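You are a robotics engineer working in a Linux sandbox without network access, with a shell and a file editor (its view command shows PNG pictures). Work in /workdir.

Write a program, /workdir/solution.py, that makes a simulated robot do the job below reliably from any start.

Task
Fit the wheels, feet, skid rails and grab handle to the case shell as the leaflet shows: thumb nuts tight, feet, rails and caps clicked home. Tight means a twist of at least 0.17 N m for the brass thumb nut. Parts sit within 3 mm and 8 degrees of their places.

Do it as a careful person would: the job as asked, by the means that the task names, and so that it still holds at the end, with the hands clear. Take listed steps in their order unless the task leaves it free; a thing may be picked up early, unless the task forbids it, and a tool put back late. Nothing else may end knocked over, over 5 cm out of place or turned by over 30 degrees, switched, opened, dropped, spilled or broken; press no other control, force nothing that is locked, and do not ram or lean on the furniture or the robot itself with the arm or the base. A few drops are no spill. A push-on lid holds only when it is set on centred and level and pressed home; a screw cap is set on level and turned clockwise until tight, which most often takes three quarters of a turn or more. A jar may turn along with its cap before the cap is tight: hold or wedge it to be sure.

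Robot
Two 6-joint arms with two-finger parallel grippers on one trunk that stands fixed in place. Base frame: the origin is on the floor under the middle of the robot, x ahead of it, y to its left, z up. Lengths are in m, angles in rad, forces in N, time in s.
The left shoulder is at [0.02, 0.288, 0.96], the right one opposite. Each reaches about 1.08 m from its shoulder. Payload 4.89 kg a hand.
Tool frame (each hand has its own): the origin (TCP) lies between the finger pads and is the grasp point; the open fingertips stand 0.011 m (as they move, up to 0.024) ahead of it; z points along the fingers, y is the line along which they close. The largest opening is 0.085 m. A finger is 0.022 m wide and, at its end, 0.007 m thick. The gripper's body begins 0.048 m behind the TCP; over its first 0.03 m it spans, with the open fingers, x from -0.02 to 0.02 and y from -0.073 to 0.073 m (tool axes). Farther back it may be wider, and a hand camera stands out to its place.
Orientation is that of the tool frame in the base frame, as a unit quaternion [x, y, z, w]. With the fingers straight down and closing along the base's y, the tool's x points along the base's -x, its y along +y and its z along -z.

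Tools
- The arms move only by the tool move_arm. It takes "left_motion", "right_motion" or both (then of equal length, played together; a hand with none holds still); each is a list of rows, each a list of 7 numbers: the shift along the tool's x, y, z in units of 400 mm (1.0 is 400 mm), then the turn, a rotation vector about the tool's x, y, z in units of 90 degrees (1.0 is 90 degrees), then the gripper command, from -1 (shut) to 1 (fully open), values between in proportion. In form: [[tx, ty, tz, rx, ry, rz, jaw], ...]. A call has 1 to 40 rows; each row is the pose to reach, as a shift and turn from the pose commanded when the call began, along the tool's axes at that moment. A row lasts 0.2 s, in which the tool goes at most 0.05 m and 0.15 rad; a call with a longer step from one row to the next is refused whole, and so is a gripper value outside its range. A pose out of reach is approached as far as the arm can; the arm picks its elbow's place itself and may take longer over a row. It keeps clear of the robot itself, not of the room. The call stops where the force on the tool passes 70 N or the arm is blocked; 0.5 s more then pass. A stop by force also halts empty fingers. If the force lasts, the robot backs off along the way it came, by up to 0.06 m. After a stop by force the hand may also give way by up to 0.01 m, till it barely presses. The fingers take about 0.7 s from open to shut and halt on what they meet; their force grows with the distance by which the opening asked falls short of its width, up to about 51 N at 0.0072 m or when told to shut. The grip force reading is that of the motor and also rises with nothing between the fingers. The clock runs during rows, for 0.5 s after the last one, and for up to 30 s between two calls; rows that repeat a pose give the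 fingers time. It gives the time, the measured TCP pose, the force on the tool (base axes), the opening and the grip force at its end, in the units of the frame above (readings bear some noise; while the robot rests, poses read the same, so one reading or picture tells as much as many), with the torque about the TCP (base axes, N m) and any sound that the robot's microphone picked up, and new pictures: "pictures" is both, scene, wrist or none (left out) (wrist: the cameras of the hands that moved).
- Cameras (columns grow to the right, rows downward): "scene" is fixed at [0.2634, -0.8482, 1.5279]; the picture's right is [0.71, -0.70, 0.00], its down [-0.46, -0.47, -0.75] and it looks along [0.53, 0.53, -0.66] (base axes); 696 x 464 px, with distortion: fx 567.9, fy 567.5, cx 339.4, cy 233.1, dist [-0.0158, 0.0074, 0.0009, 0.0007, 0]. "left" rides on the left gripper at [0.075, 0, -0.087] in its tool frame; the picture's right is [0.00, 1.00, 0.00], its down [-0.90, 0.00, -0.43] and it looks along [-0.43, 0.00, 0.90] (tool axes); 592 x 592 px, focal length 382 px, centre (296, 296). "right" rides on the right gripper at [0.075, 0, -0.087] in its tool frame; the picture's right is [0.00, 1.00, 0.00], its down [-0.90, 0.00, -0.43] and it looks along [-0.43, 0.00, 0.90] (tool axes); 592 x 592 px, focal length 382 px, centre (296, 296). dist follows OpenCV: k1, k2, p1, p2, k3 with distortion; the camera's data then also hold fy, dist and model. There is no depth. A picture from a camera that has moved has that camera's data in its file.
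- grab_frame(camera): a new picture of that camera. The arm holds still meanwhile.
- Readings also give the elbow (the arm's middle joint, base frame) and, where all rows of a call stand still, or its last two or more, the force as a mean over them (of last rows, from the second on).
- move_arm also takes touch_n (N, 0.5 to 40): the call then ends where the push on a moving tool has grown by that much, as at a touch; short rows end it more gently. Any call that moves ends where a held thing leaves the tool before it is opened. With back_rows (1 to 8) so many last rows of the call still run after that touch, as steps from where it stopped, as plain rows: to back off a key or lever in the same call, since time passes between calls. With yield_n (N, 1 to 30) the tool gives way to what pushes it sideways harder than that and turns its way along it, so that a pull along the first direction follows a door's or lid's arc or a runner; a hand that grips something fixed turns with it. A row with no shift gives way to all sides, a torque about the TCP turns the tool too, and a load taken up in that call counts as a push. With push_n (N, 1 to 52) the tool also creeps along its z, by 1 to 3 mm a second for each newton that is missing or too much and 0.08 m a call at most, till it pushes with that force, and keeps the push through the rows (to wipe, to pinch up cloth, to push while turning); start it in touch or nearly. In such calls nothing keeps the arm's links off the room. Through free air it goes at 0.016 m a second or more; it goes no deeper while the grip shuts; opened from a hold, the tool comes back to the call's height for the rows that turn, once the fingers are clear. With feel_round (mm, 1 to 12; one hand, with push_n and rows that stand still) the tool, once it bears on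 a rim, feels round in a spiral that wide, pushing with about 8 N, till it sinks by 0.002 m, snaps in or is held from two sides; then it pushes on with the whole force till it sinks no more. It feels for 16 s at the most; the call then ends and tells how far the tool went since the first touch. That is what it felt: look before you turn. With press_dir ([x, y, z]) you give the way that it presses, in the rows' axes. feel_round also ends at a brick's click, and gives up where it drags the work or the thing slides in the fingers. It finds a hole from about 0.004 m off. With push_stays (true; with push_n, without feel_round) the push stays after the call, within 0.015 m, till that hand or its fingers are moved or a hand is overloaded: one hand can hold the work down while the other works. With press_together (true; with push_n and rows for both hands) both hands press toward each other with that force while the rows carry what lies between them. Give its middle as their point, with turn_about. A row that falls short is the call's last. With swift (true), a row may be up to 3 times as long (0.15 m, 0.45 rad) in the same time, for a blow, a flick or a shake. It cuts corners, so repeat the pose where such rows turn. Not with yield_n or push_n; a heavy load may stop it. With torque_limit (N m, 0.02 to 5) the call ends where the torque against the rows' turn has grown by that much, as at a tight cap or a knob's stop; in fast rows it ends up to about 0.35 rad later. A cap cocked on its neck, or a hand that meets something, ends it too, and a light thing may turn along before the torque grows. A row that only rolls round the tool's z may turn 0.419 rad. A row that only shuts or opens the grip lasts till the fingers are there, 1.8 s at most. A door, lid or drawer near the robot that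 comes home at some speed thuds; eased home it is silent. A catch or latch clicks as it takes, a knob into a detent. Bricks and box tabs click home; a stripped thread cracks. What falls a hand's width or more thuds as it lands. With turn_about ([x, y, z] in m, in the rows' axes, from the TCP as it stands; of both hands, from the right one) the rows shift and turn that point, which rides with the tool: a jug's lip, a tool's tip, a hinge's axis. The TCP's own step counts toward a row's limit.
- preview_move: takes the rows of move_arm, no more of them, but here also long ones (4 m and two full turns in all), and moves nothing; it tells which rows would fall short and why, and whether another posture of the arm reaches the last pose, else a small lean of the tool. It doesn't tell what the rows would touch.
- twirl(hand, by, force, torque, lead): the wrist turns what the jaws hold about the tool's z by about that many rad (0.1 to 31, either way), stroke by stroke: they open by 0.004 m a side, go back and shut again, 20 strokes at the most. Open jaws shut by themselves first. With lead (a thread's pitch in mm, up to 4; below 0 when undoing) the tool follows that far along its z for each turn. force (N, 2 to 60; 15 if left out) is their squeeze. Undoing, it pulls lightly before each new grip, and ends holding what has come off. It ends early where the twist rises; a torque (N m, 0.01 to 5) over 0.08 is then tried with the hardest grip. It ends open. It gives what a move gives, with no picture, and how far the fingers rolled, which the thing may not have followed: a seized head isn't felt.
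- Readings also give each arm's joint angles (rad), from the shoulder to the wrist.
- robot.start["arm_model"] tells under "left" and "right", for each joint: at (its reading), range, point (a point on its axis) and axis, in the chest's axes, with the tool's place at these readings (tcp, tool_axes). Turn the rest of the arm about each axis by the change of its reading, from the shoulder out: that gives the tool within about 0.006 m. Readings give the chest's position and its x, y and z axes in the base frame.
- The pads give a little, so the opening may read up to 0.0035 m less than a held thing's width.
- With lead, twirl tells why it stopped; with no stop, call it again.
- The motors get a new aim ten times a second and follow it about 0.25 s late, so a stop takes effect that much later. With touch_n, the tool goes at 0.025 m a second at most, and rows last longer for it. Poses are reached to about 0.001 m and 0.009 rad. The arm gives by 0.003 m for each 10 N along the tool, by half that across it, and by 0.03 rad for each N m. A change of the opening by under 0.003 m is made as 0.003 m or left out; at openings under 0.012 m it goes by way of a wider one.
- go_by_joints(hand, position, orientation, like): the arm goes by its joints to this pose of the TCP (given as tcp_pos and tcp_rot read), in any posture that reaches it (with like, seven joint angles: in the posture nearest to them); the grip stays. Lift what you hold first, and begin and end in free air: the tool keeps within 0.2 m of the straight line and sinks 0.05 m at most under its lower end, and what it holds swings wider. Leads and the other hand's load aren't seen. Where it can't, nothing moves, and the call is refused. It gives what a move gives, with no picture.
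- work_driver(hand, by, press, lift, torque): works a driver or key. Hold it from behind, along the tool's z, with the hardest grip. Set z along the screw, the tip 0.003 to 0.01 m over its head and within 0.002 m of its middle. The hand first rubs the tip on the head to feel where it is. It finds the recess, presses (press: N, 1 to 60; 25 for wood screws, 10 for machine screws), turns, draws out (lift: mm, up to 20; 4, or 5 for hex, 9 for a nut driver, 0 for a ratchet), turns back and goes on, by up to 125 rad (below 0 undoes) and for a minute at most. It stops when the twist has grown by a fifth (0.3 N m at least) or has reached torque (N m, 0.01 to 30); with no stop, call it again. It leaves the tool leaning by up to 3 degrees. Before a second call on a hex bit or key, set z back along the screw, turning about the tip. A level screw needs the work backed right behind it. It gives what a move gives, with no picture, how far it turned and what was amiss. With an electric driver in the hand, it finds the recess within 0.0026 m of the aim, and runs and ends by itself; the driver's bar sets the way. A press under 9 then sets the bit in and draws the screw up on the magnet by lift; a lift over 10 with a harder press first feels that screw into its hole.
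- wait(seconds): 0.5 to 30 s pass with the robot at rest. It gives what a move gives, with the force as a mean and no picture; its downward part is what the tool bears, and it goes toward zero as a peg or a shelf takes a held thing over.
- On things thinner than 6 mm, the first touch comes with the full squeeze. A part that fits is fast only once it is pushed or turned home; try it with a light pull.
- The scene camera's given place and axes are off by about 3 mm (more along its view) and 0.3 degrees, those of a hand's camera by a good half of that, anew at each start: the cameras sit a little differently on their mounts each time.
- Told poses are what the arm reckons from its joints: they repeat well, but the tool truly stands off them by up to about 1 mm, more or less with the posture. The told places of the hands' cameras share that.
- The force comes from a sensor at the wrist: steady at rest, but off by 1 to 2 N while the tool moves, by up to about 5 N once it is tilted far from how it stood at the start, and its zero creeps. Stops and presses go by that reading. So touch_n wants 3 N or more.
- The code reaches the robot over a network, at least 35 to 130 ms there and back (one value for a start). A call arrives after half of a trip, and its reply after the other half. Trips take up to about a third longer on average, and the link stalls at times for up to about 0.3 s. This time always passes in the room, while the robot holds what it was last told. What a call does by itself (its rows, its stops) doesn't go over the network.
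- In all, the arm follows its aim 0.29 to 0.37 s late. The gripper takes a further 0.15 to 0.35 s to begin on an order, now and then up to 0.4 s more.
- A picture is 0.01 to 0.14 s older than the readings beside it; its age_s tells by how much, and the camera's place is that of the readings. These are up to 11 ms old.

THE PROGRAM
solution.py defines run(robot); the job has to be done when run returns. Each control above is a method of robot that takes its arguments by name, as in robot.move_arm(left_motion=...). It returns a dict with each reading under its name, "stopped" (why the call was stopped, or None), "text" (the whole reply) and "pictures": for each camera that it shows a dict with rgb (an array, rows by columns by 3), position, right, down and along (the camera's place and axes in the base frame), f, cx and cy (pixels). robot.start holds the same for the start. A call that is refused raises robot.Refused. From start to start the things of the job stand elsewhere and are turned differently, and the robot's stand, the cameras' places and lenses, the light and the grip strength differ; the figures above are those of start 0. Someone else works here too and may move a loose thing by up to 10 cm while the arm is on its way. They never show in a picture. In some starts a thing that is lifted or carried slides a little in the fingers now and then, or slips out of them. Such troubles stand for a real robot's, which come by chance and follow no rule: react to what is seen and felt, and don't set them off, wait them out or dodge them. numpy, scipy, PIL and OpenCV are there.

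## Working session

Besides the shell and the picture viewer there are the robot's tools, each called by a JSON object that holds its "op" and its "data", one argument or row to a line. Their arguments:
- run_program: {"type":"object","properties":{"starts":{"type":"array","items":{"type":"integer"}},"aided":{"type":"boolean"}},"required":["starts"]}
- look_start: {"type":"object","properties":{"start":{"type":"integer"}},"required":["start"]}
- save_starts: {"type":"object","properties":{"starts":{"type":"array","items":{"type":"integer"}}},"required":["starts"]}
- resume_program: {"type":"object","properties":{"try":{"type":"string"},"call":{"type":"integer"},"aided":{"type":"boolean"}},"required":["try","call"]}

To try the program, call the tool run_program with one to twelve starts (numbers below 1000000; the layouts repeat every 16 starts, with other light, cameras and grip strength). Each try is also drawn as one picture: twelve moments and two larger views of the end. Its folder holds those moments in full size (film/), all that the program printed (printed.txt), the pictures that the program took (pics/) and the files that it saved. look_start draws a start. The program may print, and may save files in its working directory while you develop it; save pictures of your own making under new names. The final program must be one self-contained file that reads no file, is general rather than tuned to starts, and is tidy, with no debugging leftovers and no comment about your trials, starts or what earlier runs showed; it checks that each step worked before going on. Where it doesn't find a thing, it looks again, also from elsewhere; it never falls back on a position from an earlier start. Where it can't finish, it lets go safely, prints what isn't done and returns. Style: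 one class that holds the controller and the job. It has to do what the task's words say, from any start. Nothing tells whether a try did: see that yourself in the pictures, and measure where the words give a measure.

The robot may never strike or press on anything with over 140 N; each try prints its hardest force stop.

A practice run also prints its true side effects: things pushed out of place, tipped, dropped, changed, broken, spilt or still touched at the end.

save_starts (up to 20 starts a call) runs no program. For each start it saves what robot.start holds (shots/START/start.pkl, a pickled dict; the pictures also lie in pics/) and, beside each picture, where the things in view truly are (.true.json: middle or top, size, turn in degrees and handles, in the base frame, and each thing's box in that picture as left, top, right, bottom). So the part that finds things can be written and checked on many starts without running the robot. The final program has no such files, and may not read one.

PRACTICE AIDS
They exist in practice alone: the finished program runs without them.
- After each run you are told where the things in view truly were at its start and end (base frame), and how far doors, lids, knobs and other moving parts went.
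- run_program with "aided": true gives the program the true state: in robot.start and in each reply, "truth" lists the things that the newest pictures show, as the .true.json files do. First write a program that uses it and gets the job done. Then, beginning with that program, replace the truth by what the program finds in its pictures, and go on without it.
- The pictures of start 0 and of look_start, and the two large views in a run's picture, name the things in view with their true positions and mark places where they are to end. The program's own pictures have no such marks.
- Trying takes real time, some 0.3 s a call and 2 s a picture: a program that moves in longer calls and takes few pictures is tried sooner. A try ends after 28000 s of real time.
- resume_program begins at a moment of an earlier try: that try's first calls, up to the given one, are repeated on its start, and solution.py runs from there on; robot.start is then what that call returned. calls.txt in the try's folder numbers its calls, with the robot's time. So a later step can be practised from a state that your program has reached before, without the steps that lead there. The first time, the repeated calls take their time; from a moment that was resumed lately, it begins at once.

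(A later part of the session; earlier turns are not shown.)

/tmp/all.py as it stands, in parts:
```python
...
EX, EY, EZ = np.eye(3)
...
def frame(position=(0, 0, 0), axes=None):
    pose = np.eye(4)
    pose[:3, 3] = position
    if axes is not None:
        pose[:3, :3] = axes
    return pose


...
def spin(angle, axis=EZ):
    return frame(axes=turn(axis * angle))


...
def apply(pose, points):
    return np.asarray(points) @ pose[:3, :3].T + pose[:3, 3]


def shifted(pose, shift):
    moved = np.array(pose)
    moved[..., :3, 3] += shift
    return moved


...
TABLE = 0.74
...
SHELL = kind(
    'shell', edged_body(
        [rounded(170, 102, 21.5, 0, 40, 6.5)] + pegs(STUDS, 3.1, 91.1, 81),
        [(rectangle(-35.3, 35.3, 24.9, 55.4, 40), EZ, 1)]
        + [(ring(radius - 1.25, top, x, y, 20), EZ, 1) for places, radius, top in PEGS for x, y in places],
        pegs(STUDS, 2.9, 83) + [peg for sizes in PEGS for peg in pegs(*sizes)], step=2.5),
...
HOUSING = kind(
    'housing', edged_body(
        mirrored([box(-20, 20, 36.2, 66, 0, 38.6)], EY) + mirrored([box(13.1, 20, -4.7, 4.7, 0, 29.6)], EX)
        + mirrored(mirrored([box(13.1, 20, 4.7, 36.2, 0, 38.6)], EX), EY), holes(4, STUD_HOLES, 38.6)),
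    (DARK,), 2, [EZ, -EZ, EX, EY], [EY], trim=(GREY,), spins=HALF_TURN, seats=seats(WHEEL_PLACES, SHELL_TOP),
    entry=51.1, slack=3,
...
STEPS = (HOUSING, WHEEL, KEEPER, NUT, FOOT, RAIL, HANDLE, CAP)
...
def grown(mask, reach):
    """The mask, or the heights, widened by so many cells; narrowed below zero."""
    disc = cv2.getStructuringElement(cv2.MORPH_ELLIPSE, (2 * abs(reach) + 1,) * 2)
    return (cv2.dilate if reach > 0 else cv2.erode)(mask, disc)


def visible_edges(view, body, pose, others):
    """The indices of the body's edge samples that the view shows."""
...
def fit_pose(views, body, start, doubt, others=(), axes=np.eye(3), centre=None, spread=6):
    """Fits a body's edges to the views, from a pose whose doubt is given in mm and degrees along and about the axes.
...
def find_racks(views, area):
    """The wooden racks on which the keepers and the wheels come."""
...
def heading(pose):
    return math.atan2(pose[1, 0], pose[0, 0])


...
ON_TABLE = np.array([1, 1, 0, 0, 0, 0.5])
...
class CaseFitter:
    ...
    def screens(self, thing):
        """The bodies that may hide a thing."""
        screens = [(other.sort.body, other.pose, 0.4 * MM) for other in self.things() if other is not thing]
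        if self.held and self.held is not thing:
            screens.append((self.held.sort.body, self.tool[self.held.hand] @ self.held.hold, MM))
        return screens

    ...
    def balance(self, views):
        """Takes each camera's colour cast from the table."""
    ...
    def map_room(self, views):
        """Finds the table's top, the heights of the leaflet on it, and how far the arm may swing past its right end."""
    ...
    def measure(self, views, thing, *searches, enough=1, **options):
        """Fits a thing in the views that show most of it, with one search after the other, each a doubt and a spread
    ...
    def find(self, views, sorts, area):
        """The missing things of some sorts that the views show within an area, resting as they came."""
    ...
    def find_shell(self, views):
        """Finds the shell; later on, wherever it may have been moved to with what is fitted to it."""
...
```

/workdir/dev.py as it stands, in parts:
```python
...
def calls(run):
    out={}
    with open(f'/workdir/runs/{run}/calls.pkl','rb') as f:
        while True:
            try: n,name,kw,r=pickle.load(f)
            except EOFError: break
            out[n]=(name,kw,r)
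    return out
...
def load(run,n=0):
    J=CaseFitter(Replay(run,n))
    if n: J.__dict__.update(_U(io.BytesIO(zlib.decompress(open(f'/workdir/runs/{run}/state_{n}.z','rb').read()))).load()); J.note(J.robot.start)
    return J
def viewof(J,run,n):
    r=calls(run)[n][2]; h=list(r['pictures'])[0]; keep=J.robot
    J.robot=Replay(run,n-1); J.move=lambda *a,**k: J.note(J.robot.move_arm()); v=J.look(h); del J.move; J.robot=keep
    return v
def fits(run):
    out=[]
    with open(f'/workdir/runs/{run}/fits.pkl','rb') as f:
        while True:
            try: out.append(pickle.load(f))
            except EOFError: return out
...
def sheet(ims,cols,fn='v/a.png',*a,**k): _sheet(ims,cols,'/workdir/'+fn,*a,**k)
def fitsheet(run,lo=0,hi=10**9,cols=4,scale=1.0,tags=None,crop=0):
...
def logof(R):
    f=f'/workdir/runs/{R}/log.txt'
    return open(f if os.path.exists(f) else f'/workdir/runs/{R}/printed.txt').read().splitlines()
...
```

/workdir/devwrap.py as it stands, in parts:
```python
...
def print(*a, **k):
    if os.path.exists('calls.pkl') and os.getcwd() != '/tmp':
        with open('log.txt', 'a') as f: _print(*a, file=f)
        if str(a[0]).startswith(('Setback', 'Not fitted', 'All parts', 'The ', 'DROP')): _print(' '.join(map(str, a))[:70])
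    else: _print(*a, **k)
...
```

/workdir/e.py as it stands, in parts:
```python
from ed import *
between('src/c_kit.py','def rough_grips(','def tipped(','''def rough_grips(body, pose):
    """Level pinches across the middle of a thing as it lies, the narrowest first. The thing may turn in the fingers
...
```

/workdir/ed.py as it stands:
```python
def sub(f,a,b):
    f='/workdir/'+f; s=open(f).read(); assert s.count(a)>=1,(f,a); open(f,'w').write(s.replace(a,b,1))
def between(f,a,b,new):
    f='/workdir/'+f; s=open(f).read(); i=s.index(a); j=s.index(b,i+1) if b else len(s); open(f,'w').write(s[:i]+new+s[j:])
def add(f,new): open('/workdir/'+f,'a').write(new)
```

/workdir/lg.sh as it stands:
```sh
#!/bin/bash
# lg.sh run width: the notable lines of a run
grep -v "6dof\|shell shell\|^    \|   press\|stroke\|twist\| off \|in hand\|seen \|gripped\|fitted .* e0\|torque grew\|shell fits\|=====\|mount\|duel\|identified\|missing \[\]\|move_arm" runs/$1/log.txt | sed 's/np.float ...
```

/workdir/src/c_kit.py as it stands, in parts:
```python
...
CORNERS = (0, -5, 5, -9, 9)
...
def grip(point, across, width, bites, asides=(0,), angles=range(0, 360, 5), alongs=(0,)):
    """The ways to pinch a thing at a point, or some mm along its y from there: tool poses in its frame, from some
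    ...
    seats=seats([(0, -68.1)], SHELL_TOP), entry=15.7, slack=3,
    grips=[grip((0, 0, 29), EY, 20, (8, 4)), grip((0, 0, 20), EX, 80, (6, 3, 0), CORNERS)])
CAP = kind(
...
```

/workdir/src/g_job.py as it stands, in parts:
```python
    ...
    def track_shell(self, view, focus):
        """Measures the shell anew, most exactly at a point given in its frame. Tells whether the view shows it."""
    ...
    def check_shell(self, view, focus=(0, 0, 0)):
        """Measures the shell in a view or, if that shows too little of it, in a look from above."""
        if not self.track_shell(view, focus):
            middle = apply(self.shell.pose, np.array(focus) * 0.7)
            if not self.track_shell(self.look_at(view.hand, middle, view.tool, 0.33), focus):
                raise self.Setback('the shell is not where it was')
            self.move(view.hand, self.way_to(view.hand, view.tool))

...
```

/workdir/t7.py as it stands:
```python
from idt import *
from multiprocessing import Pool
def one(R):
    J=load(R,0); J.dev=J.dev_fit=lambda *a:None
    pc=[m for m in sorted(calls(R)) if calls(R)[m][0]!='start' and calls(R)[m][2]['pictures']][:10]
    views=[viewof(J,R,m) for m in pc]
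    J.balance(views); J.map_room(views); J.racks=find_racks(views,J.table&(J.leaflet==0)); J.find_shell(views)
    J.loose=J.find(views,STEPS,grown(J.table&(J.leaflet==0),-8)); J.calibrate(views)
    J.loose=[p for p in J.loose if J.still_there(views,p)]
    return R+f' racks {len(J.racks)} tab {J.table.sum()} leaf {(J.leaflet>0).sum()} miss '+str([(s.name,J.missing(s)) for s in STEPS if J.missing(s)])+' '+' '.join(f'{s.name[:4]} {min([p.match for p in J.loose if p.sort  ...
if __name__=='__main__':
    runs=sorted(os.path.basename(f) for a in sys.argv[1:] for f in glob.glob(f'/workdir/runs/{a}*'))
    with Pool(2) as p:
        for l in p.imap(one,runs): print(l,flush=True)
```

```bash
cd /workdir && python - <<'E'
from ed import *
sub('src/c_kit.py','''    grips=[grip((0, 0, 29), EY, 20, (8, 4)), grip((0, 0, 20), EX, 80, (6, 3, 0), CORNERS)])''','''    grips=[grip((0, 0, 29), EY, 20, (8, 4)), grip((0, 0, 20), EX, 80, (6, 3, 0), CORNERS),
           grip((50, 0, 2.5), EY, 24, (10, 6))])''')
E
ALL=1 timeout 560 python t8.py 0 40 handle | grep -v "up\[0. 0. 1.\]"
```

```text
ok   0 62/475 handle up[-0.  0. -1.] at [ 0.71 -0.32] lv0 d0.65: s:hand r w24 [-0.9 0 0.3] | 3s
ok   1 56/586 handle up[ 0.   1.  -0.1] at [ 0.73 -0.31] lv0 d0.68: s:hand r w80 [ 0 1. -0.1] | s:hand r w80 [0 0.3 1. ] | 3s
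ok   2 62/475 handle up[-0.  0. -1.] at [ 0.68 -0.39] lv0 d0.62: s:hand r w24 [0.9 0 0.3] | 3s
ok   3 62/475 handle up[-0.  0. -1.] at [ 0.65 -0.46] lv0 d0.59: s:hand r w24 [0.9 0 0.3] | 2s
ok   5 58/507 handle up[ 0.   1.  -0.1] at [ 0.66 -0.33] lv0 d0.61: s:hand r w80 [001.] | 1s
ok   6 56/586 handle up[ 0.   1.  -0.1] at [ 0.82 -0.43] lv0 d0.76: s:hand r w80 [001.] | 1s
ok   7 63/495 handle up[-0.  0. -1.] at [ 0.69 -0.38] lv0 d0.63: s:hand r w24 [-0.9 0 0.3] | 3s
ok   8 60/642 handle up[-0.  0. -1.] at [ 0.76 -0.52] lv0 d0.71: s:hand r w24 [-0.9 0 0.3] | 2s
ok   10 60/642 handle up[ 0.   1.  -0.1] at [ 0.72 -0.6 ] lv0 d0.68: s:hand r w80 [001.] | 0s
ok   4 60/642 handle up[-0.  0. -1.] at [ 0.69 -0.59] lv0 d0.65: s:hand r w24 [0 0-1.] | s:hand r w24 [-0.9 0 0.3] | 9s
ok   12 58/507 handle up[ 0.   1.  -0.1] at [ 0.7  -0.28] lv0 d0.66: s:hand r w80 [001.] | 1s
ok   11 51/455 handle up[-0.  0. -1.] at [ 0.71 -0.51] lv0 d0.66: s:hand r w24 [-0.9 0 0.3] | 3s
ok   13 62/475 handle up[-0.  0. -1.] at [ 0.7  -0.33] lv0 d0.65: s:hand r w24 [-0.9 0 0.3] | 3s
ok   15 63/495 handle up[-0.  0. -1.] at [ 0.7  -0.25] lv0 d0.66: s:hand r w24 [-0.9 0 0.3] | 3s
ok   17 60/642 handle up[ 0.   1.  -0.1] at [ 0.78 -0.53] lv0 d0.73: s:hand r w80 [0 0.3 1. ] | 1s
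ok   16 57/526 handle up[-0.  0. -1.] at [ 0.75 -0.33] lv0 d0.70: s:hand r w24 [-0.9 0 0.3] | 3s
ok   19 57/526 handle up[ 0.   1.  -0.1] at [ 0.81 -0.35] lv0 d0.75: s:hand r w80 [001.] | 1s
ok   18 62/475 handle up[-0.  0. -1.] at [ 0.73 -0.44] lv0 d0.67: s:hand r w24 [0.9 0 0.3] | 2s
ok   21 55/497 handle up[-0.  0. -1.] at [ 0.84 -0.3 ] lv0 d0.79: s:hand r w24 [-0.9 0 0.3] | 2s
ok   22 60/642 handle up[-0.  0. -1.] at [ 0.74 -0.48] lv0 d0.68: s:hand r w24 [-0.9 0 0.3] | 3s
ok   26 62/475 handle up[ 0.   1.  -0.1] at [ 0.78 -0.42] lv0 d0.72: s:hand r w80 [001.] | 1s
ok   29 63/495 handle up[ 0.   1.  -0.1] at [ 0.7  -0.32] lv0 d0.65: s:hand r w80 [001.] | 0s
ok   32 62/475 handle up[ 0.   1.  -0.1] at [ 0.69 -0.44] lv0 d0.63: s:hand r w80 [001.] | 1s
ok   27 48/474 handle up[-0.  0. -1.] at [ 0.69 -0.42] lv0 d0.63: s:hand r w24 [-0.9 0 0.3] | 3s
ok   34 48/474 handle up[-0.  0. -1.] at [ 0.71 -0.43] lv0 d0.65: s:hand r w24 [-0.9 0 0.3] | 2s
ok   35 51/455 handle up[-0.  0. -1.] at [ 0.78 -0.4 ] lv0 d0.72: s:hand r w24 [-0.9 0 0.3] | 2s
ok   37 51/455 handle up[ 0.   1.  -0.1] at [ 0.75 -0.45] lv0 d0.69: s:hand r w80 [ 0 -0.3 1. ] | 1s
ok   39 63/495 handle up[ 0.   1.  -0.1] at [ 0.68 -0.3 ] lv0 d0.64: s:hand l w80 [001.] | 0s
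ok   38 54/532 handle up[-0.  0. -1.] at [ 0.66 -0.42] lv0 d0.60: s:hand r w24 [0.9 0 0.3] | 2s
('handle', np.int64(0)) 00000000000
('handle', np.int64(1)) 11111211111111111
('handle', np.int64(2)) 211111111111
```

```bash
cd /workdir && for s in 56 58 60; do echo "== $s"; ./lg.sh 028_start$s 160 | grep -B7 -A4 "Setback" | grep -v "^--" | awk '!seen[$0]++' | cut -c1-150 | head -64; done
```

```text
== 56
[25 102s] plan housing right 0.113 lean 0.0
[29 120s] near housing e0.64 c0.74 [-0.1 -0.2 -0. ] [-0.    0.    0.02] 
[30 122s] down to grasp None 0.433
[37 140s] down housing None [-0.37  0.24 -0.45]
[40 145s] berth [ 0.72 -0.06] -90.037 3.44 ['handle']
[40 145s] shift handle right 0.001 from [-0. -0.  1.] to [0. 0. 1.] tilt 0.0
[42 152s] near handle e0.18 c-0.12 [1.01 0.01 0.  ] [0.   0.   0.15] 
Setback: the handle has moved
[54 202s] missing [('handle', 1)]
[59 226s] identify handle [ 0.65 -0.16  0.75] => 0.81/0.76 [0.   0.01 1.  ] | 0.42/0.29[-0.   1.  -0.1] 0.43/0.25[ 0.   1.  -0.1]
[59 226s] berth [ 0.72 -0.06] -90.096 3.44 ['handle']
[59 226s] shift handle right 0.009 from [-0.   -0.01  1.  ] to [0. 0. 1.] tilt 0.708
[423 1202s] down foot row 4 TOUCH [ 1.5   1.7  13.98]
[428 1208s] down foot row 3 TOUCH [ 0.48  1.71 13.81]
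[433 1214s] down foot row 4 TOUCH [-0.79  1.79 13.68]
[438 1221s] down foot row 3 TOUCH [-1.37 -0.19 13.78]
[443 1227s] down foot row 3 TOUCH [-1.18 -1.51 13.87]
[448 1233s] down foot row 4 TOUCH [ 0.17 -2.06 13.99]
[453 1239s] down foot row 4 TOUCH [ 0.87 -1.53 13.88]
Setback: the foot does not go on
[458 1252s] set down foot [0.76 0.18 0.76] [-1.   -0.   -0.06] -1.5 -0.68
[464 1271s] identify foot [0.76 0.21 0.75] => 0.81/0.82 [ 1.   -0.   -0.06] | 0.64/0.43[-1.   0.   0.2] 0.64/0.43[ 1.  -0.   0.2]
[478 1343s] plan foot left 3.183 lean 43.262
[480 1358s] near foot e0.73 c0.83 [ 0.15  1.43 -0.  ] [ 0.   -0.   -0.06] 
== 58
[21 135s] identify housing [ 0.96 -0.42  0.76] => 0.22/-0.13 [ 0.68  0.72 -0.15] | 0.19/-0.16[-0.7  0.7  0.1] 0.25/-0.17[-0.6  0.7 -0.4]
[25 162s] identify housing [ 0.95 -0.34  0.79] => 0.18/-0.29 [-0.65 -0.61  0.45] | 0.18/-0.29[-0.6  0.6 -0.5] 0.18/-0.29[-0.6  0.6 -0.5]
[30 200s] identify housing [0.9  0.23 0.76] => 0.27/-0.08 [ 0.07 -0.75  0.65] | 0.26/-0.09[ 0.1  0.8 -0.7] 0.26/-0.09[-0.1 -0.8 -0.7]
[30 200s] plan housing left 0.001 lean 0.0
[33 226s] near housing e0.68 c0.80 [ 0.17 -0.08  0.  ] [-0.   -0.   -0.01] 
[34 228s] down to grasp None 0.033
[41 246s] down housing row 19 TOUCH [-0.1   0.18  0.99]
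Setback: no housing is to be seen
[57 310s] missing [('housing', 1)]
[61 328s] identify housing [0.76 0.19 0.76] => 0.76/0.68 [ 0. -0.  1.] | 0.74/0.61[ 0.  0. -1.] 0.74/0.61[-0. -0. -1.]
[61 328s] plan housing right 0.194 lean 10.0
[67 372s] near housing e0.64 c0.77 [-0.04  0.01  0.  ] [-0.  0.  0.] 
[139 593s] down to grasp None 0.133
[146 609s] down keeper None [0.45 0.23 3.85]
[149 614s] plan keeper left 0.321 lean 5.0
[153 626s] near keeper e0.78 c0.90 [0.8 2.5 0. ] [-0.   -0.   -0.05] 
[154 628s] down to grasp None 0.106
[161 644s] down keeper None [-0.36 -0.57  4.86]
[164 649s] plan thumb nut right 0.0 lean 0.0
Setback: the thumb nut is not where it was
[182 728s] missing [('thumb nut', 1)]
[186 749s] identify thumb nut [ 0.77 -0.43  0.75] => 0.88/0.89 [ 0. -0.  1.] | 0.73/0.64[-0.  0. -1.] 0.73/0.64[-0.  0. -1.]
[186 749s] plan thumb nut right 0.0 lean 0.0
[189 772s] near thumb nut e0.86 c1.00 [ 0.19  0.12 -0.  ] [ 0.  0. -0.] 
== 60
[12 51s] plan housing left 0.002 lean 0.0
[14 79s] near housing e0.68 c0.78 [ 0.04 -0.01 -0.  ] [-0. -0. -0.] 
[15 82s] down to grasp None 0.233
Setback: a part slipped from the left hand
[31 143s] missing [('housing', 1), ('rail', 1)]
[35 160s] identify housing [0.85 0.29 0.75] => 0.78/0.77 [0. 0. 1.] | 0.77/0.72[-0.  0. -1.] 0.77/0.72[-0.  0. -1.]
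[39 200s] identify rail [0.76 0.35 0.75] => 0.79/0.80 [-0.  0.  1.] | 0.80/0.71[-1.   0.  -0.1] 0.80/0.71[-1.  -0.  -0.1]
[39 200s] plan housing left 0.007 lean 0.0
[207 702s] plan thumb nut right 0.0 lean 0.0
[210 714s] near thumb nut e0.84 c1.00 [ 0.15  0.07 -0.  ] [ 0.    0.   -0.01] 
[211 716s] down to grasp None -0.257
[218 729s] down thumb nut row 3 TOUCH [0.92 0.04 6.05]
[260 842s] plan thumb nut right 0.0 lean 0.0
[263 853s] near thumb nut e0.88 c0.99 [-0.23 -0.15 -0.  ] [ 0.    0.   -0.02] 
[264 856s] down to grasp None -0.157
Setback: a part slipped from the right hand
[279 912s] missing [('thumb nut', 1)]
[283 935s] identify thumb nut [ 0.71 -0.07  0.79] => 0.81/0.78 [ 0. -0. -1.] | 0.64/0.42[ 0.3 -0.5 -0.8] 0.78/0.40[-0.  0.  1.]
[283 935s] shift thumb nut right 0.267 from [ 0.  0. -1.] to [-0.  0. -1.] tilt 0.0
[286 970s] near thumb nut e0.72 c0.86 [0.17 0.14 0.  ] [-0.    0.   -0.01] 
[297 999s] shift thumb nut right 0.39 from [ 0. -0.  1.] to [0. 0. 1.] tilt 10.0
[301 1025s] near thumb nut e0.82 c0.96 [-0.    0.08  0.  ] [-0.  0. -0.] 
[302 1028s] down to grasp None 0.428
[307 1041s] set down thumb nut [0.7  0.19 0.74] [0. 0. 1.] -0.023 0.485
[315 1070s] identify thumb nut [0.7  0.19 0.75] => 0.83/0.85 [ 0. -0.  1.] | 0.69/0.59[ 0. -0. -1.] 0.68/0.59[ 0. -0. -1.]
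[315 1070s] plan thumb nut left 0.0 lean 0.0
[318 1093s] near thumb nut e0.12 c0.00 [-0.16 -0.2  -0.  ] [0. 0. 0.] 
Setback: the thumb nut has moved
[331 1151s] missing [('thumb nut', 1)]
[334 1167s] identify thumb nut [0.77 0.14 0.75] => 0.86/0.88 [0. 0. 1.] | 0.70/0.59[ 0. -0. -1.] 0.70/0.59[ 0. -0. -1.]
[334 1167s] plan thumb nut left 0.042 lean 0.0
[336 1189s] near thumb nut e0.90 c1.00 [ 0.29  0.42 -0.  ] [-0.  0. -0.] 
[337 1191s] down to grasp None -0.157
[345 1208s] down thumb nut row 4 TOUCH [ 0.32 -0.31  5.47]
[387 1322s] shift thumb nut right 4.895 from [ 0.  0. -1.] to [-0.93 -0.    0.37] tilt 60.0
[390 1345s] near thumb nut e0.84 c0.96 [0.57 0.6  0.  ] [ 0.    0.   -0.01] 
[391 1347s] down to grasp None 0.177
[407 1406s] missing [('thumb nut', 1)]
[411 1425s] identify thumb nut [ 0.71 -0.44  0.75] => 0.80/0.79 [0.87 0.5  0.  ] | 0.52/0.37[ 0.9 -0.3  0.4] 0.59/0.36[ 0.6  0.5 -0.6]
[411 1425s] shift thumb nut right 1.163 from [-1. -0.  0.] to [-0.57 -0.    0.82] tilt 20.0
[414 1447s] near thumb nut e0.86 c0.98 [-0.52  0.41 -0.  ] [-0.   -0.    0.09] 
[415 1450s] down to grasp None -0.609
[419 1461s] set down thumb nut [ 0.72 -0.45  0.74] [-0.57 -0.    0.82] 0.927 0.912
[424 1478s] identify thumb nut [ 0.71 -0.45  0.75] => 0.89/0.89 [ 0. -0.  1.] | 0.72/0.62[-0. -0. -1.] 0.72/0.62[-0. -0. -1.]
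[424 1478s] plan thumb nut right 0.0 lean 0.0
[427 1503s] near thumb nut e0.87 c0.99 [ 0.15 -0.08 -0.  ] [ 0.    0.   -0.01] 
[428 1505s] down to grasp None -0.257
Setback: the thumb nut has tilted in the fingers
[436 1529s] set down thumb nut [ 0.82 -0.61  0.74] [0. 0. 1.] 2.864 2.933
[442 1545s] identify thumb nut [ 0.82 -0.61  0.75] => 0.87/0.89 [ 0. -0.  1.] | 0.72/0.64[-0. -0. -1.] 0.72/0.64[-0. -0. -1.]
[455 1614s] plan thumb nut right 0.001 lean 0.0
[458 1631s] near thumb nut e0.84 c0.99 [ 0.24 -0.11  0.  ] [ 0.    0.   -0.01] 
```

```bash
cd /workdir && awk '/^\[3[5-9][0-9] |^\[40[0-9] /' runs/028_start56/log.txt | grep -A26 "plan foot" | cut -c1-150 | head -44; cat > q.py <<'E'
from idt import *
R='028_start56'
F=[f for f in fits(R) if f[2]=='foot']; print([(f[0],f[1]) for f in F][:12])
E
python q.py
```

```text
[370 1102s] plan foot left 3.178 lean 43.262
[373 1129s] seen foot e0.92 c1.00 [ 1.72  0.59 -0.  ] [-0.   -0.    0.11] 
[374 1134s] near foot e0.56 c0.84 [ 0.09  2.17 -0.  ] [-0.   -0.    0.04] 
[375 1136s] down to grasp None 0.538
[376 1138s] gripped foot e0.63 c0.59 [ 1.46  0.91 -0.82] [0.09 0.   1.04] open 27.9
[378 1145s] in hand foot e0.76 c0.99 [ 0.14 -0.72 -1.14] [ 0.17 -0.19 -0.02] open 27.9
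[378 1145s] shell shell e0.64 c0.97 [-9.15  1.29  0.  ] [-0.   -0.   -4.91] 
[380 1150s] in hand foot e0.70 c0.98 [ 0.21 -0.12 -0.14] [ 0.1   0.06 -0.02] open 27.9
[380 1150s] shell shell e0.93 c0.96 [ 7.21 -1.58 -0.  ] [0.   0.   4.91] 
[382 1152s] off [ 0.55  0.05 15.41]
[383 1153s] down foot stopped in row 4 TOUCH [ 1.15 -0.67 12.65]
[385 1156s] in hand foot e0.74 c0.97 [-0.19  0.02  0.11] [ 0.05 -0.04  0.  ] open 27.9
[385 1156s] shell shell e0.70 c0.94 [-1.34  0.32  0.  ] [0.  0.  0.4] 
[387 1158s] off [ 0.51  0.12 17.07]
[388 1160s] down foot stopped in row 4 TOUCH [ 0.42  0.16 13.88]
[390 1162s] in hand foot e0.72 c0.96 [ 0.3  -0.   -0.13] [-0.03  0.01 -0.03] open 27.9
[390 1162s] shell shell e0.75 c0.91 [-1.52  0.53  0.  ] [0.   0.   0.28] 
[392 1164s] off [-0.9   0.16 15.74]
[393 1166s] down foot stopped in row 3 TOUCH [-0.92 -0.13 13.82]
[395 1168s] in hand foot e0.72 c0.97 [-0.31  0.2  -0.01] [-0.02 -0.08  0.02] open 27.9
[395 1168s] shell shell e0.65 c0.85 [-0.77  0.34  0.  ] [0.  0.  0.4] 
[397 1170s] off [ 0.6   0.57 16.74]
[398 1172s] down foot stopped in row 4 TOUCH [ 0.77  0.69 13.71]
[400 1174s] in hand foot e0.73 c0.99 [ 0.04 -0.32  0.08] [-0.01  0.09 -0.02] open 27.9
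[400 1174s] shell shell e0.78 c0.85 [-0.94  0.13  0.  ] [0.   0.   0.12] 
[402 1176s] off [ 0.46 -0.73 15.69]
[403 1178s] down foot stopped in row 3 TOUCH [-0.14 -0.73 13.89]
[(357, 'seen'), (358, 'near'), (360, 'gripped'), (361, 'in hand'), (370, 'identified'), (373, 'seen'), (374, 'near'), (376, 'gripped'), (378, 'in hand'), (380, 'in hand'), (385, 'in hand'), (390, 'in hand')]
```

```bash
cd /workdir && cat > q.py <<'E'
from idt import *
R='028_start56'
fitsheet(R,378,400,cols=3,scale=1.0)
E
python q.py; grep "shell shell" runs/028_start56/log.txt | awk '/^\[(3[4-9]|4[0-9])[0-9] /' | cut -c1-100
```

```text
[353 1045s] shell shell e0.68 c0.97 [ 0.41  0.94 -0.  ] [-0.    0.    0.39] 
[378 1145s] shell shell e0.64 c0.97 [-9.15  1.29  0.  ] [-0.   -0.   -4.91] 
[380 1150s] shell shell e0.93 c0.96 [ 7.21 -1.58 -0.  ] [0.   0.   4.91] 
[385 1156s] shell shell e0.70 c0.94 [-1.34  0.32  0.  ] [0.  0.  0.4] 
[390 1162s] shell shell e0.75 c0.91 [-1.52  0.53  0.  ] [0.   0.   0.28] 
[395 1168s] shell shell e0.65 c0.85 [-0.77  0.34  0.  ] [0.  0.  0.4] 
[400 1174s] shell shell e0.78 c0.85 [-0.94  0.13  0.  ] [0.   0.   0.12] 
[405 1180s] shell shell e0.72 c0.87 [-0.95  0.07  0.  ] [0.   0.   0.18] 
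[410 1186s] shell shell e0.66 c0.81 [-0.77 -0.3   0.  ] [0.   0.   0.18] 
[415 1193s] shell shell e0.62 c0.84 [1.15 0.71 0.  ] [0.   0.   0.47] 
[420 1199s] shell shell e0.53 c0.81 [-0.05  0.05  0.  ] [0.   0.   0.02] 
[425 1205s] shell shell e0.57 c0.81 [-0.58  0.01  0.  ] [0.   0.   0.04] 
[430 1211s] shell shell e0.70 c0.80 [ 0.02 -0.65 -0.  ] [-0.    0.   -1.05] 
[435 1217s] shell shell e0.84 c0.87 [-7.86 -3.11 -0.  ] [-0.   -0.   -4.77] 
[440 1223s] shell shell e0.76 c0.84 [0.88 1.49 0.  ] [0.   0.   2.03] 
[445 1230s] shell shell e0.65 c0.79 [0.06 0.78 0.  ] [ 0.   -0.    0.81] 
[450 1236s] shell shell e0.62 c0.80 [ 0.36  0.01 -0.  ] [ 0.   -0.    0.75] 
[484 1369s] shell shell e0.84 c0.97 [ 0.77 -0.03 -0.  ] [ 0.   -0.    0.09] 
[486 1373s] shell shell e0.93 c0.97 [ 0.05 -0.74 -0.  ] [-0.   -0.   -0.06] 
[492 1382s] shell shell e0.98 c1.00 [ 0.26 -0.18  0.  ] [0.   0.   0.07] 
```

View /workdir/v/a.png

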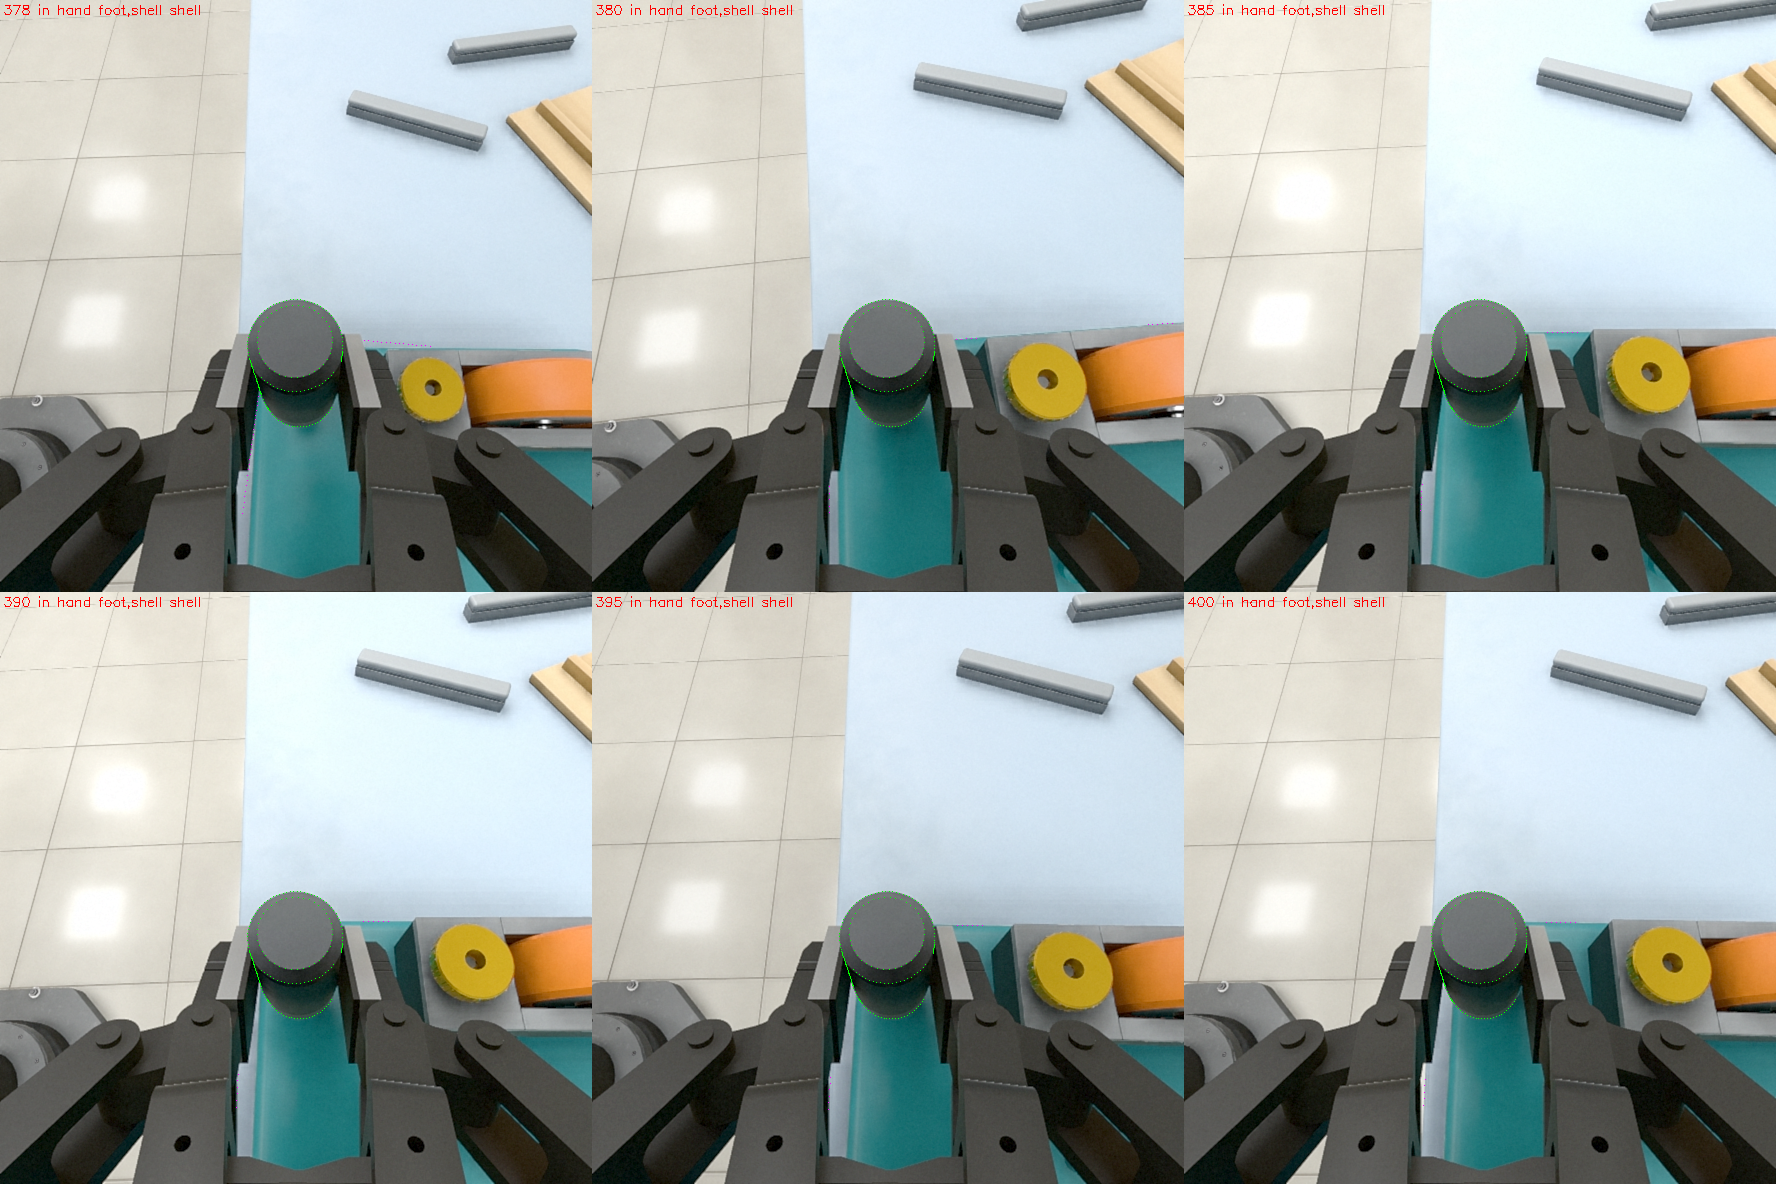

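```bash
cd /workdir && cat > q.py <<'E'
from idt import *
rows=[]
for R in sorted(os.path.basename(f) for f in glob.glob('/workdir/runs/02[48]*')):
    ms={}
    for l in logof(R):
        m=re.match(r'\[(\d+) \d+s\] shell shell e([\d.]+) c(-?[\d.]+)',l)
        if m: ms[int(m[1])]=(float(m[2]),float(m[3]))
    for n,tag,name,h,W,pose,start,cam in fits(R):
        if tag=='shell' and n in ms:
            d=np.linalg.norm(apply(pose,SHELL.body.vertices)-apply(start,SHELL.body.vertices),axis=1).max()*1000
            rows.append((int(R[-2:]),n,len(W),d,*ms[n]))
rows=np.array(rows); print(len(rows))
for lo,hi in ((0,15),(15,30),(30,45),(45,60),(60,80),(80,110),(110,150),(150,250),(250,9999)):
    r=rows[(rows[:,2]>=lo)&(rows[:,2]<hi)]
    if len(r): print(lo,hi,len(r),'move pct',np.percentile(r[:,3],(50,90,100)).round(1),'e',np.percentile(r[:,4],(0,10,50)).round(2))
print(rows[(rows[:,3]>3.5)&(rows[:,0]!=56)])
E
python q.py
```

```text
1065
0 15 19 move pct [1.4 2.9 3.2] e [0.33 0.46 0.66]
15 30 15 move pct [ 1.8 17.3 24.3] e [0.7  0.75 0.93]
30 45 4 move pct [ 1.3 18.  25. ] e [0.64 0.74 0.96]
45 60 4 move pct [1.4 2.9 3.5] e [0.93 0.94 0.96]
80 110 64 move pct [0.5 1.1 2.3] e [0.67 0.86 0.93]
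110 150 83 move pct [0.5 1.  2.3] e [0.6  0.85 0.9 ]
150 250 529 move pct [0.4 1.3 3.4] e [0.55 0.61 0.68]
250 9999 347 move pct [ 0.8  2.2 16.6] e [0.56 0.74 0.87]
[[ 48.    82.   639.     8.13   0.89   1.  ]
 [ 49.    53.   660.     6.65   0.86   0.99]
 [ 49.    61.   649.     4.9    0.87   0.99]
 [ 50.    57.   618.     8.68   0.92   1.  ]
 [ 51.    47.   660.     4.41   0.89   1.  ]
 [ 52.    51.   565.    14.68   0.84   1.  ]
 [ 53.   105.   624.     4.88   0.92   0.99]
 [ 54.    71.   659.     7.99   0.9    1.  ]
 [ 55.    52.   590.     6.66   0.9    0.99]
 [ 57.    93.   655.     8.22   0.88   0.99]
 [ 58.   104.   654.     6.72   0.89   1.  ]
 [ 59.    73.   628.     5.68   0.89   1.  ]
 [ 60.    92.   646.     5.27   0.87   1.  ]
 [ 61.    77.   659.     6.28   0.88   1.  ]
 [ 61.    88.   644.     4.72   0.83   1.  ]
 [ 62.    59.   656.    11.58   0.89   0.99]
 [ 63.    62.   669.    16.58   0.91   1.  ]]
```

```bash
cd /workdir && python - <<'E'
from ed import *
between('src/g_job.py','    def track_shell(','    def check_shell(','''    def track_shell(self, view, focus):
        """Measures the shell anew, most exactly at a point given in its frame. Tells whether the view shows enough
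        of it."""
        shell = self.shell
        if len(visible_edges(view, SHELL.body, shell.pose, self.screens(shell))) < 70:
            return False
        pose, match = self.measure([view], shell, (2 * ON_TABLE, 6), (10 * ON_TABLE, 30))
        self.dev_fit('shell', shell, pose, match)  # DEV
        if match > 0.68:
            pose = fit_pose([view], SHELL.body, pose, (1, 1, 1, 0.1, 0.1, 0.3), self.screens(shell), spread=2.5)[0]
            level = spin(heading(pose))
            shell.pose = shifted(level, (*(apply(pose, focus) - apply(level, focus))[:2], TABLE))
        return match > 0.68

''')
E
head -32 runs/028_start58/log.txt | cut -c1-150 | grep -v "^  \["; cat > q.py <<'E'
from t7 import *
for R in ['028_start58']:
    J=load(R,0); J.dev=J.dev_fit=lambda *a:None
    pc=[m for m in sorted(calls(R)) if calls(R)[m][0]!='start' and calls(R)[m][2]['pictures']][:10]
    views=[viewof(J,R,m) for m in pc]
    J.balance(views); J.map_room(views); J.racks=find_racks(views,J.table&(J.leaflet==0)); J.find_shell(views)
    J.loose=J.find(views,STEPS,grown(J.table&(J.leaflet==0),-8))
    print(R,[(round(float(t.match),2),t.pose[:2,3].round(3),round(math.degrees(heading(t.pose)))) for t in J.candidates if t.sort is HOUSING])
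    ims=[]
    for v in views[6:]: ims.append(v.rgb[:400])
    for v in views[6:]: ims.append(PAL[v.labels[:400]])
    sheet(ims,4,scale=0.75)
E
python q.py
```

```text
[12 51s] mount [ 0.34  2.26 -3.68 -4.24 -0.4  -0.64 -0.28 -0.52 -0.74 -2.12  0.06  1.14] per view [0.13 0.25 0.18 0.72 0.52 0.41]
[12 51s] missing [('housing', 2)]
[16 86s]   duel [-0.  0.  1.] 0.616 [-0. -0. -1.] 0.094
[16 86s]   duel [-0.  0.  1.] 0.616 [ 0.  0. -1.] 0.094
[16 86s]   duel [-0.  0.  1.] 0.616 [-0. -0. -1.] 0.094
[16 86s]   duel [-0.  0.  1.] 0.616 [ 0.  0. -1.] 0.094
[16 86s]   duel [-0.  0.  1.] 0.616 [ 0.  0. -1.] 0.094
[16 86s] identify housing [0.76 0.23 0.79] => 0.73/0.69 [-0.  0.  1.] | 0.71/0.63[-0. -0. -1.] 0.71/0.63[ 0.  0. -1.]
[16 86s] identified housing e0.73 c0.69 [0. 0. 0.] [0. 0. 0.] 
[21 135s]   duel [ 0.7  0.7 -0.1] 0.231 [-0.7  0.7  0.1] 0.183
[21 135s]   duel [ 0.7  0.7 -0.1] 0.327 [-0.6  0.7 -0.4] 0.399
[21 135s]   duel [ 0.7  0.7 -0.1] 0.327 [-0.6  0.7 -0.4] 0.399
[21 135s]   duel [ 0.7  0.7 -0.1] 0.328 [-0.6 -0.7  0.4] 0.386
[21 135s]   duel [ 0.7  0.7 -0.1] 0.328 [0.6 0.7 0.4] 0.386
[21 135s]   duel [ 0.7  0.7 -0.1] 0.328 [-0.6  0.7 -0.4] 0.399
[21 135s]   duel [ 0.7  0.7 -0.1] 0.328 [-0.6  0.7 -0.4] 0.399
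[21 135s]   duel [ 0.7  0.7 -0.1] 0.332 [0.5 0.7 0.4] 0.363
[21 135s]   duel [ 0.7  0.7 -0.1] 0.332 [-0.5 -0.7  0.4] 0.363
[21 135s]   duel [ 0.7  0.7 -0.1] 0.323 [0.1 0.7 0.7] 0.263
[21 135s]   duel [ 0.7  0.7 -0.1] 0.337 [-0.6  0.8  0.2] 0.28
[21 135s]   duel [ 0.7  0.7 -0.1] 0.326 [-0.5  0.7 -0.4] 0.315
[21 135s] identify housing [ 0.96 -0.42  0.76] => 0.22/-0.13 [ 0.68  0.72 -0.15] | 0.19/-0.16[-0.7  0.7  0.1] 0.25/-0.17[-0.6  0.7 -0.4]
[21 135s] identified housing e0.22 c-0.13 [0. 0. 0.] [0. 0. 0.] 
[25 162s]   duel [-0.6 -0.6  0.5] 0.195 [-0.6  0.6 -0.5] 0.17
[25 162s]   duel [-0.6 -0.6  0.5] 0.195 [-0.6  0.6 -0.5] 0.17
[25 162s]   duel [-0.6 -0.6  0.5] 0.195 [ 0.6 -0.6 -0.5] 0.173
[25 162s]   duel [-0.6 -0.6  0.5] 0.195 [ 0.6 -0.6 -0.5] 0.173
[25 162s]   duel [-0.6 -0.6  0.5] 0.28 [-0.7 -0.1  0.7] 0.28
[25 162s]   duel [-0.6 -0.6  0.5] 0.296 [-0.6 -0.8 -0.1] 0.296
[25 162s]   duel [-0.6 -0.6  0.5] 0.274 [0.2 0.7 0.7] 0.318
[25 162s]   duel [-0.6 -0.6  0.5] 0.283 [ 0.3 -1.   0.1] 0.305
[25 162s]   duel [-0.6 -0.6  0.5] 0.293 [ 0.5 -0.6  0.6] 0.247
028_start58 [(0.33, array([ 0.71, -0.31]), 96), (0.53, array([0.76, 0.19]), 95), (0.37, array([0.71, 0.22]), 0), (0.53, array([0.76, 0.26]), 96), (0.29, array([ 0.8 , -0.32]), 60)]
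```

View /workdir/v/a.png

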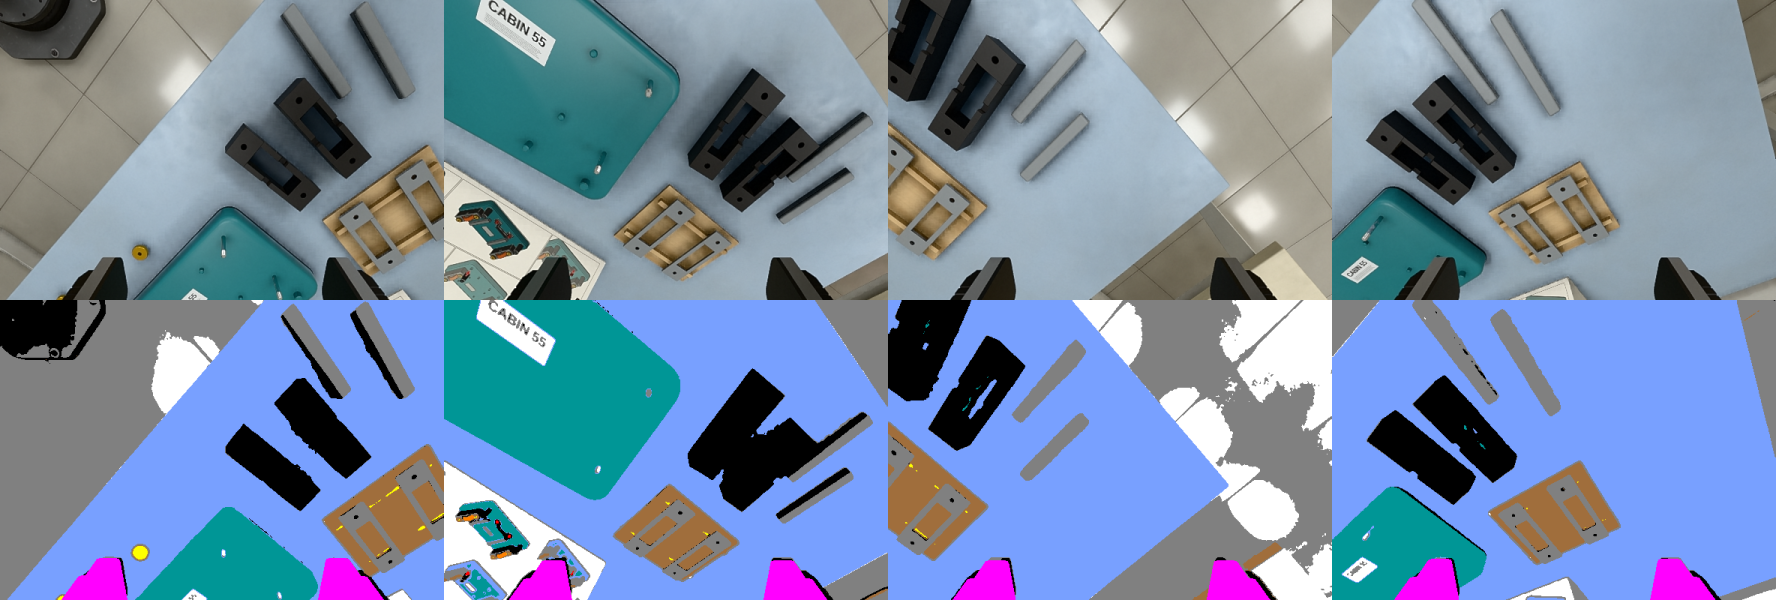

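```bash
cd /workdir && ls && wc -l src/*.py && cat build.py
```

```text
bak_028
base.py
build.py
cal.py
dev.py
devwrap.py
e.py
ed.py
idt.py
kin_test.py
lg.sh
meas.py
o0.txt
pics
q.py
runs
shots
solution.py
src
start0
t.py
t2.py
t3.py
t4.py
t5.py
t6.py
t7.py
t8.py
v
vt.py
x1.py
x2.py
x3.py
x4.py
x5.py
x6.py
x7.py
   212 src/a_geo.py
    90 src/b_arm.py
   182 src/c_kit.py
   341 src/d_see.py
   143 src/e_plan.py
   429 src/f_job.py
   548 src/g_job.py
  1945 total
"""build.py final | build.py [exp.py] [state file]"""
import sys,glob,base64,re
src=''.join(open(f).read() for f in sorted(glob.glob('src/*.py')))
a=sys.argv[1:]
if a==['final']:
    out=''.join(l for l in src.splitlines(True) if not l.rstrip().endswith('# DEV'))
else:
    exp=[x for x in a if x.endswith('.py')]; st=[x for x in a if x.endswith('.z')]
    out=src+open('devwrap.py').read()
    out+='STATE=%r\nFIRST=%d\n'%((base64.b64encode(open(st[0],'rb').read()).decode(),int(re.search(r'_(\d+)\.z',st[0])[1])) if st else ('',0))
    out+=open(exp[0]).read() if exp else 'def run(robot):\n    job = make(robot); t = _time.process_time(); job.work(); print("cpu", _time.process_time() - t)\n'
open('solution.py','w').write(out); compile(out,'s','exec'); print(len(out.splitlines()),'lines')
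```

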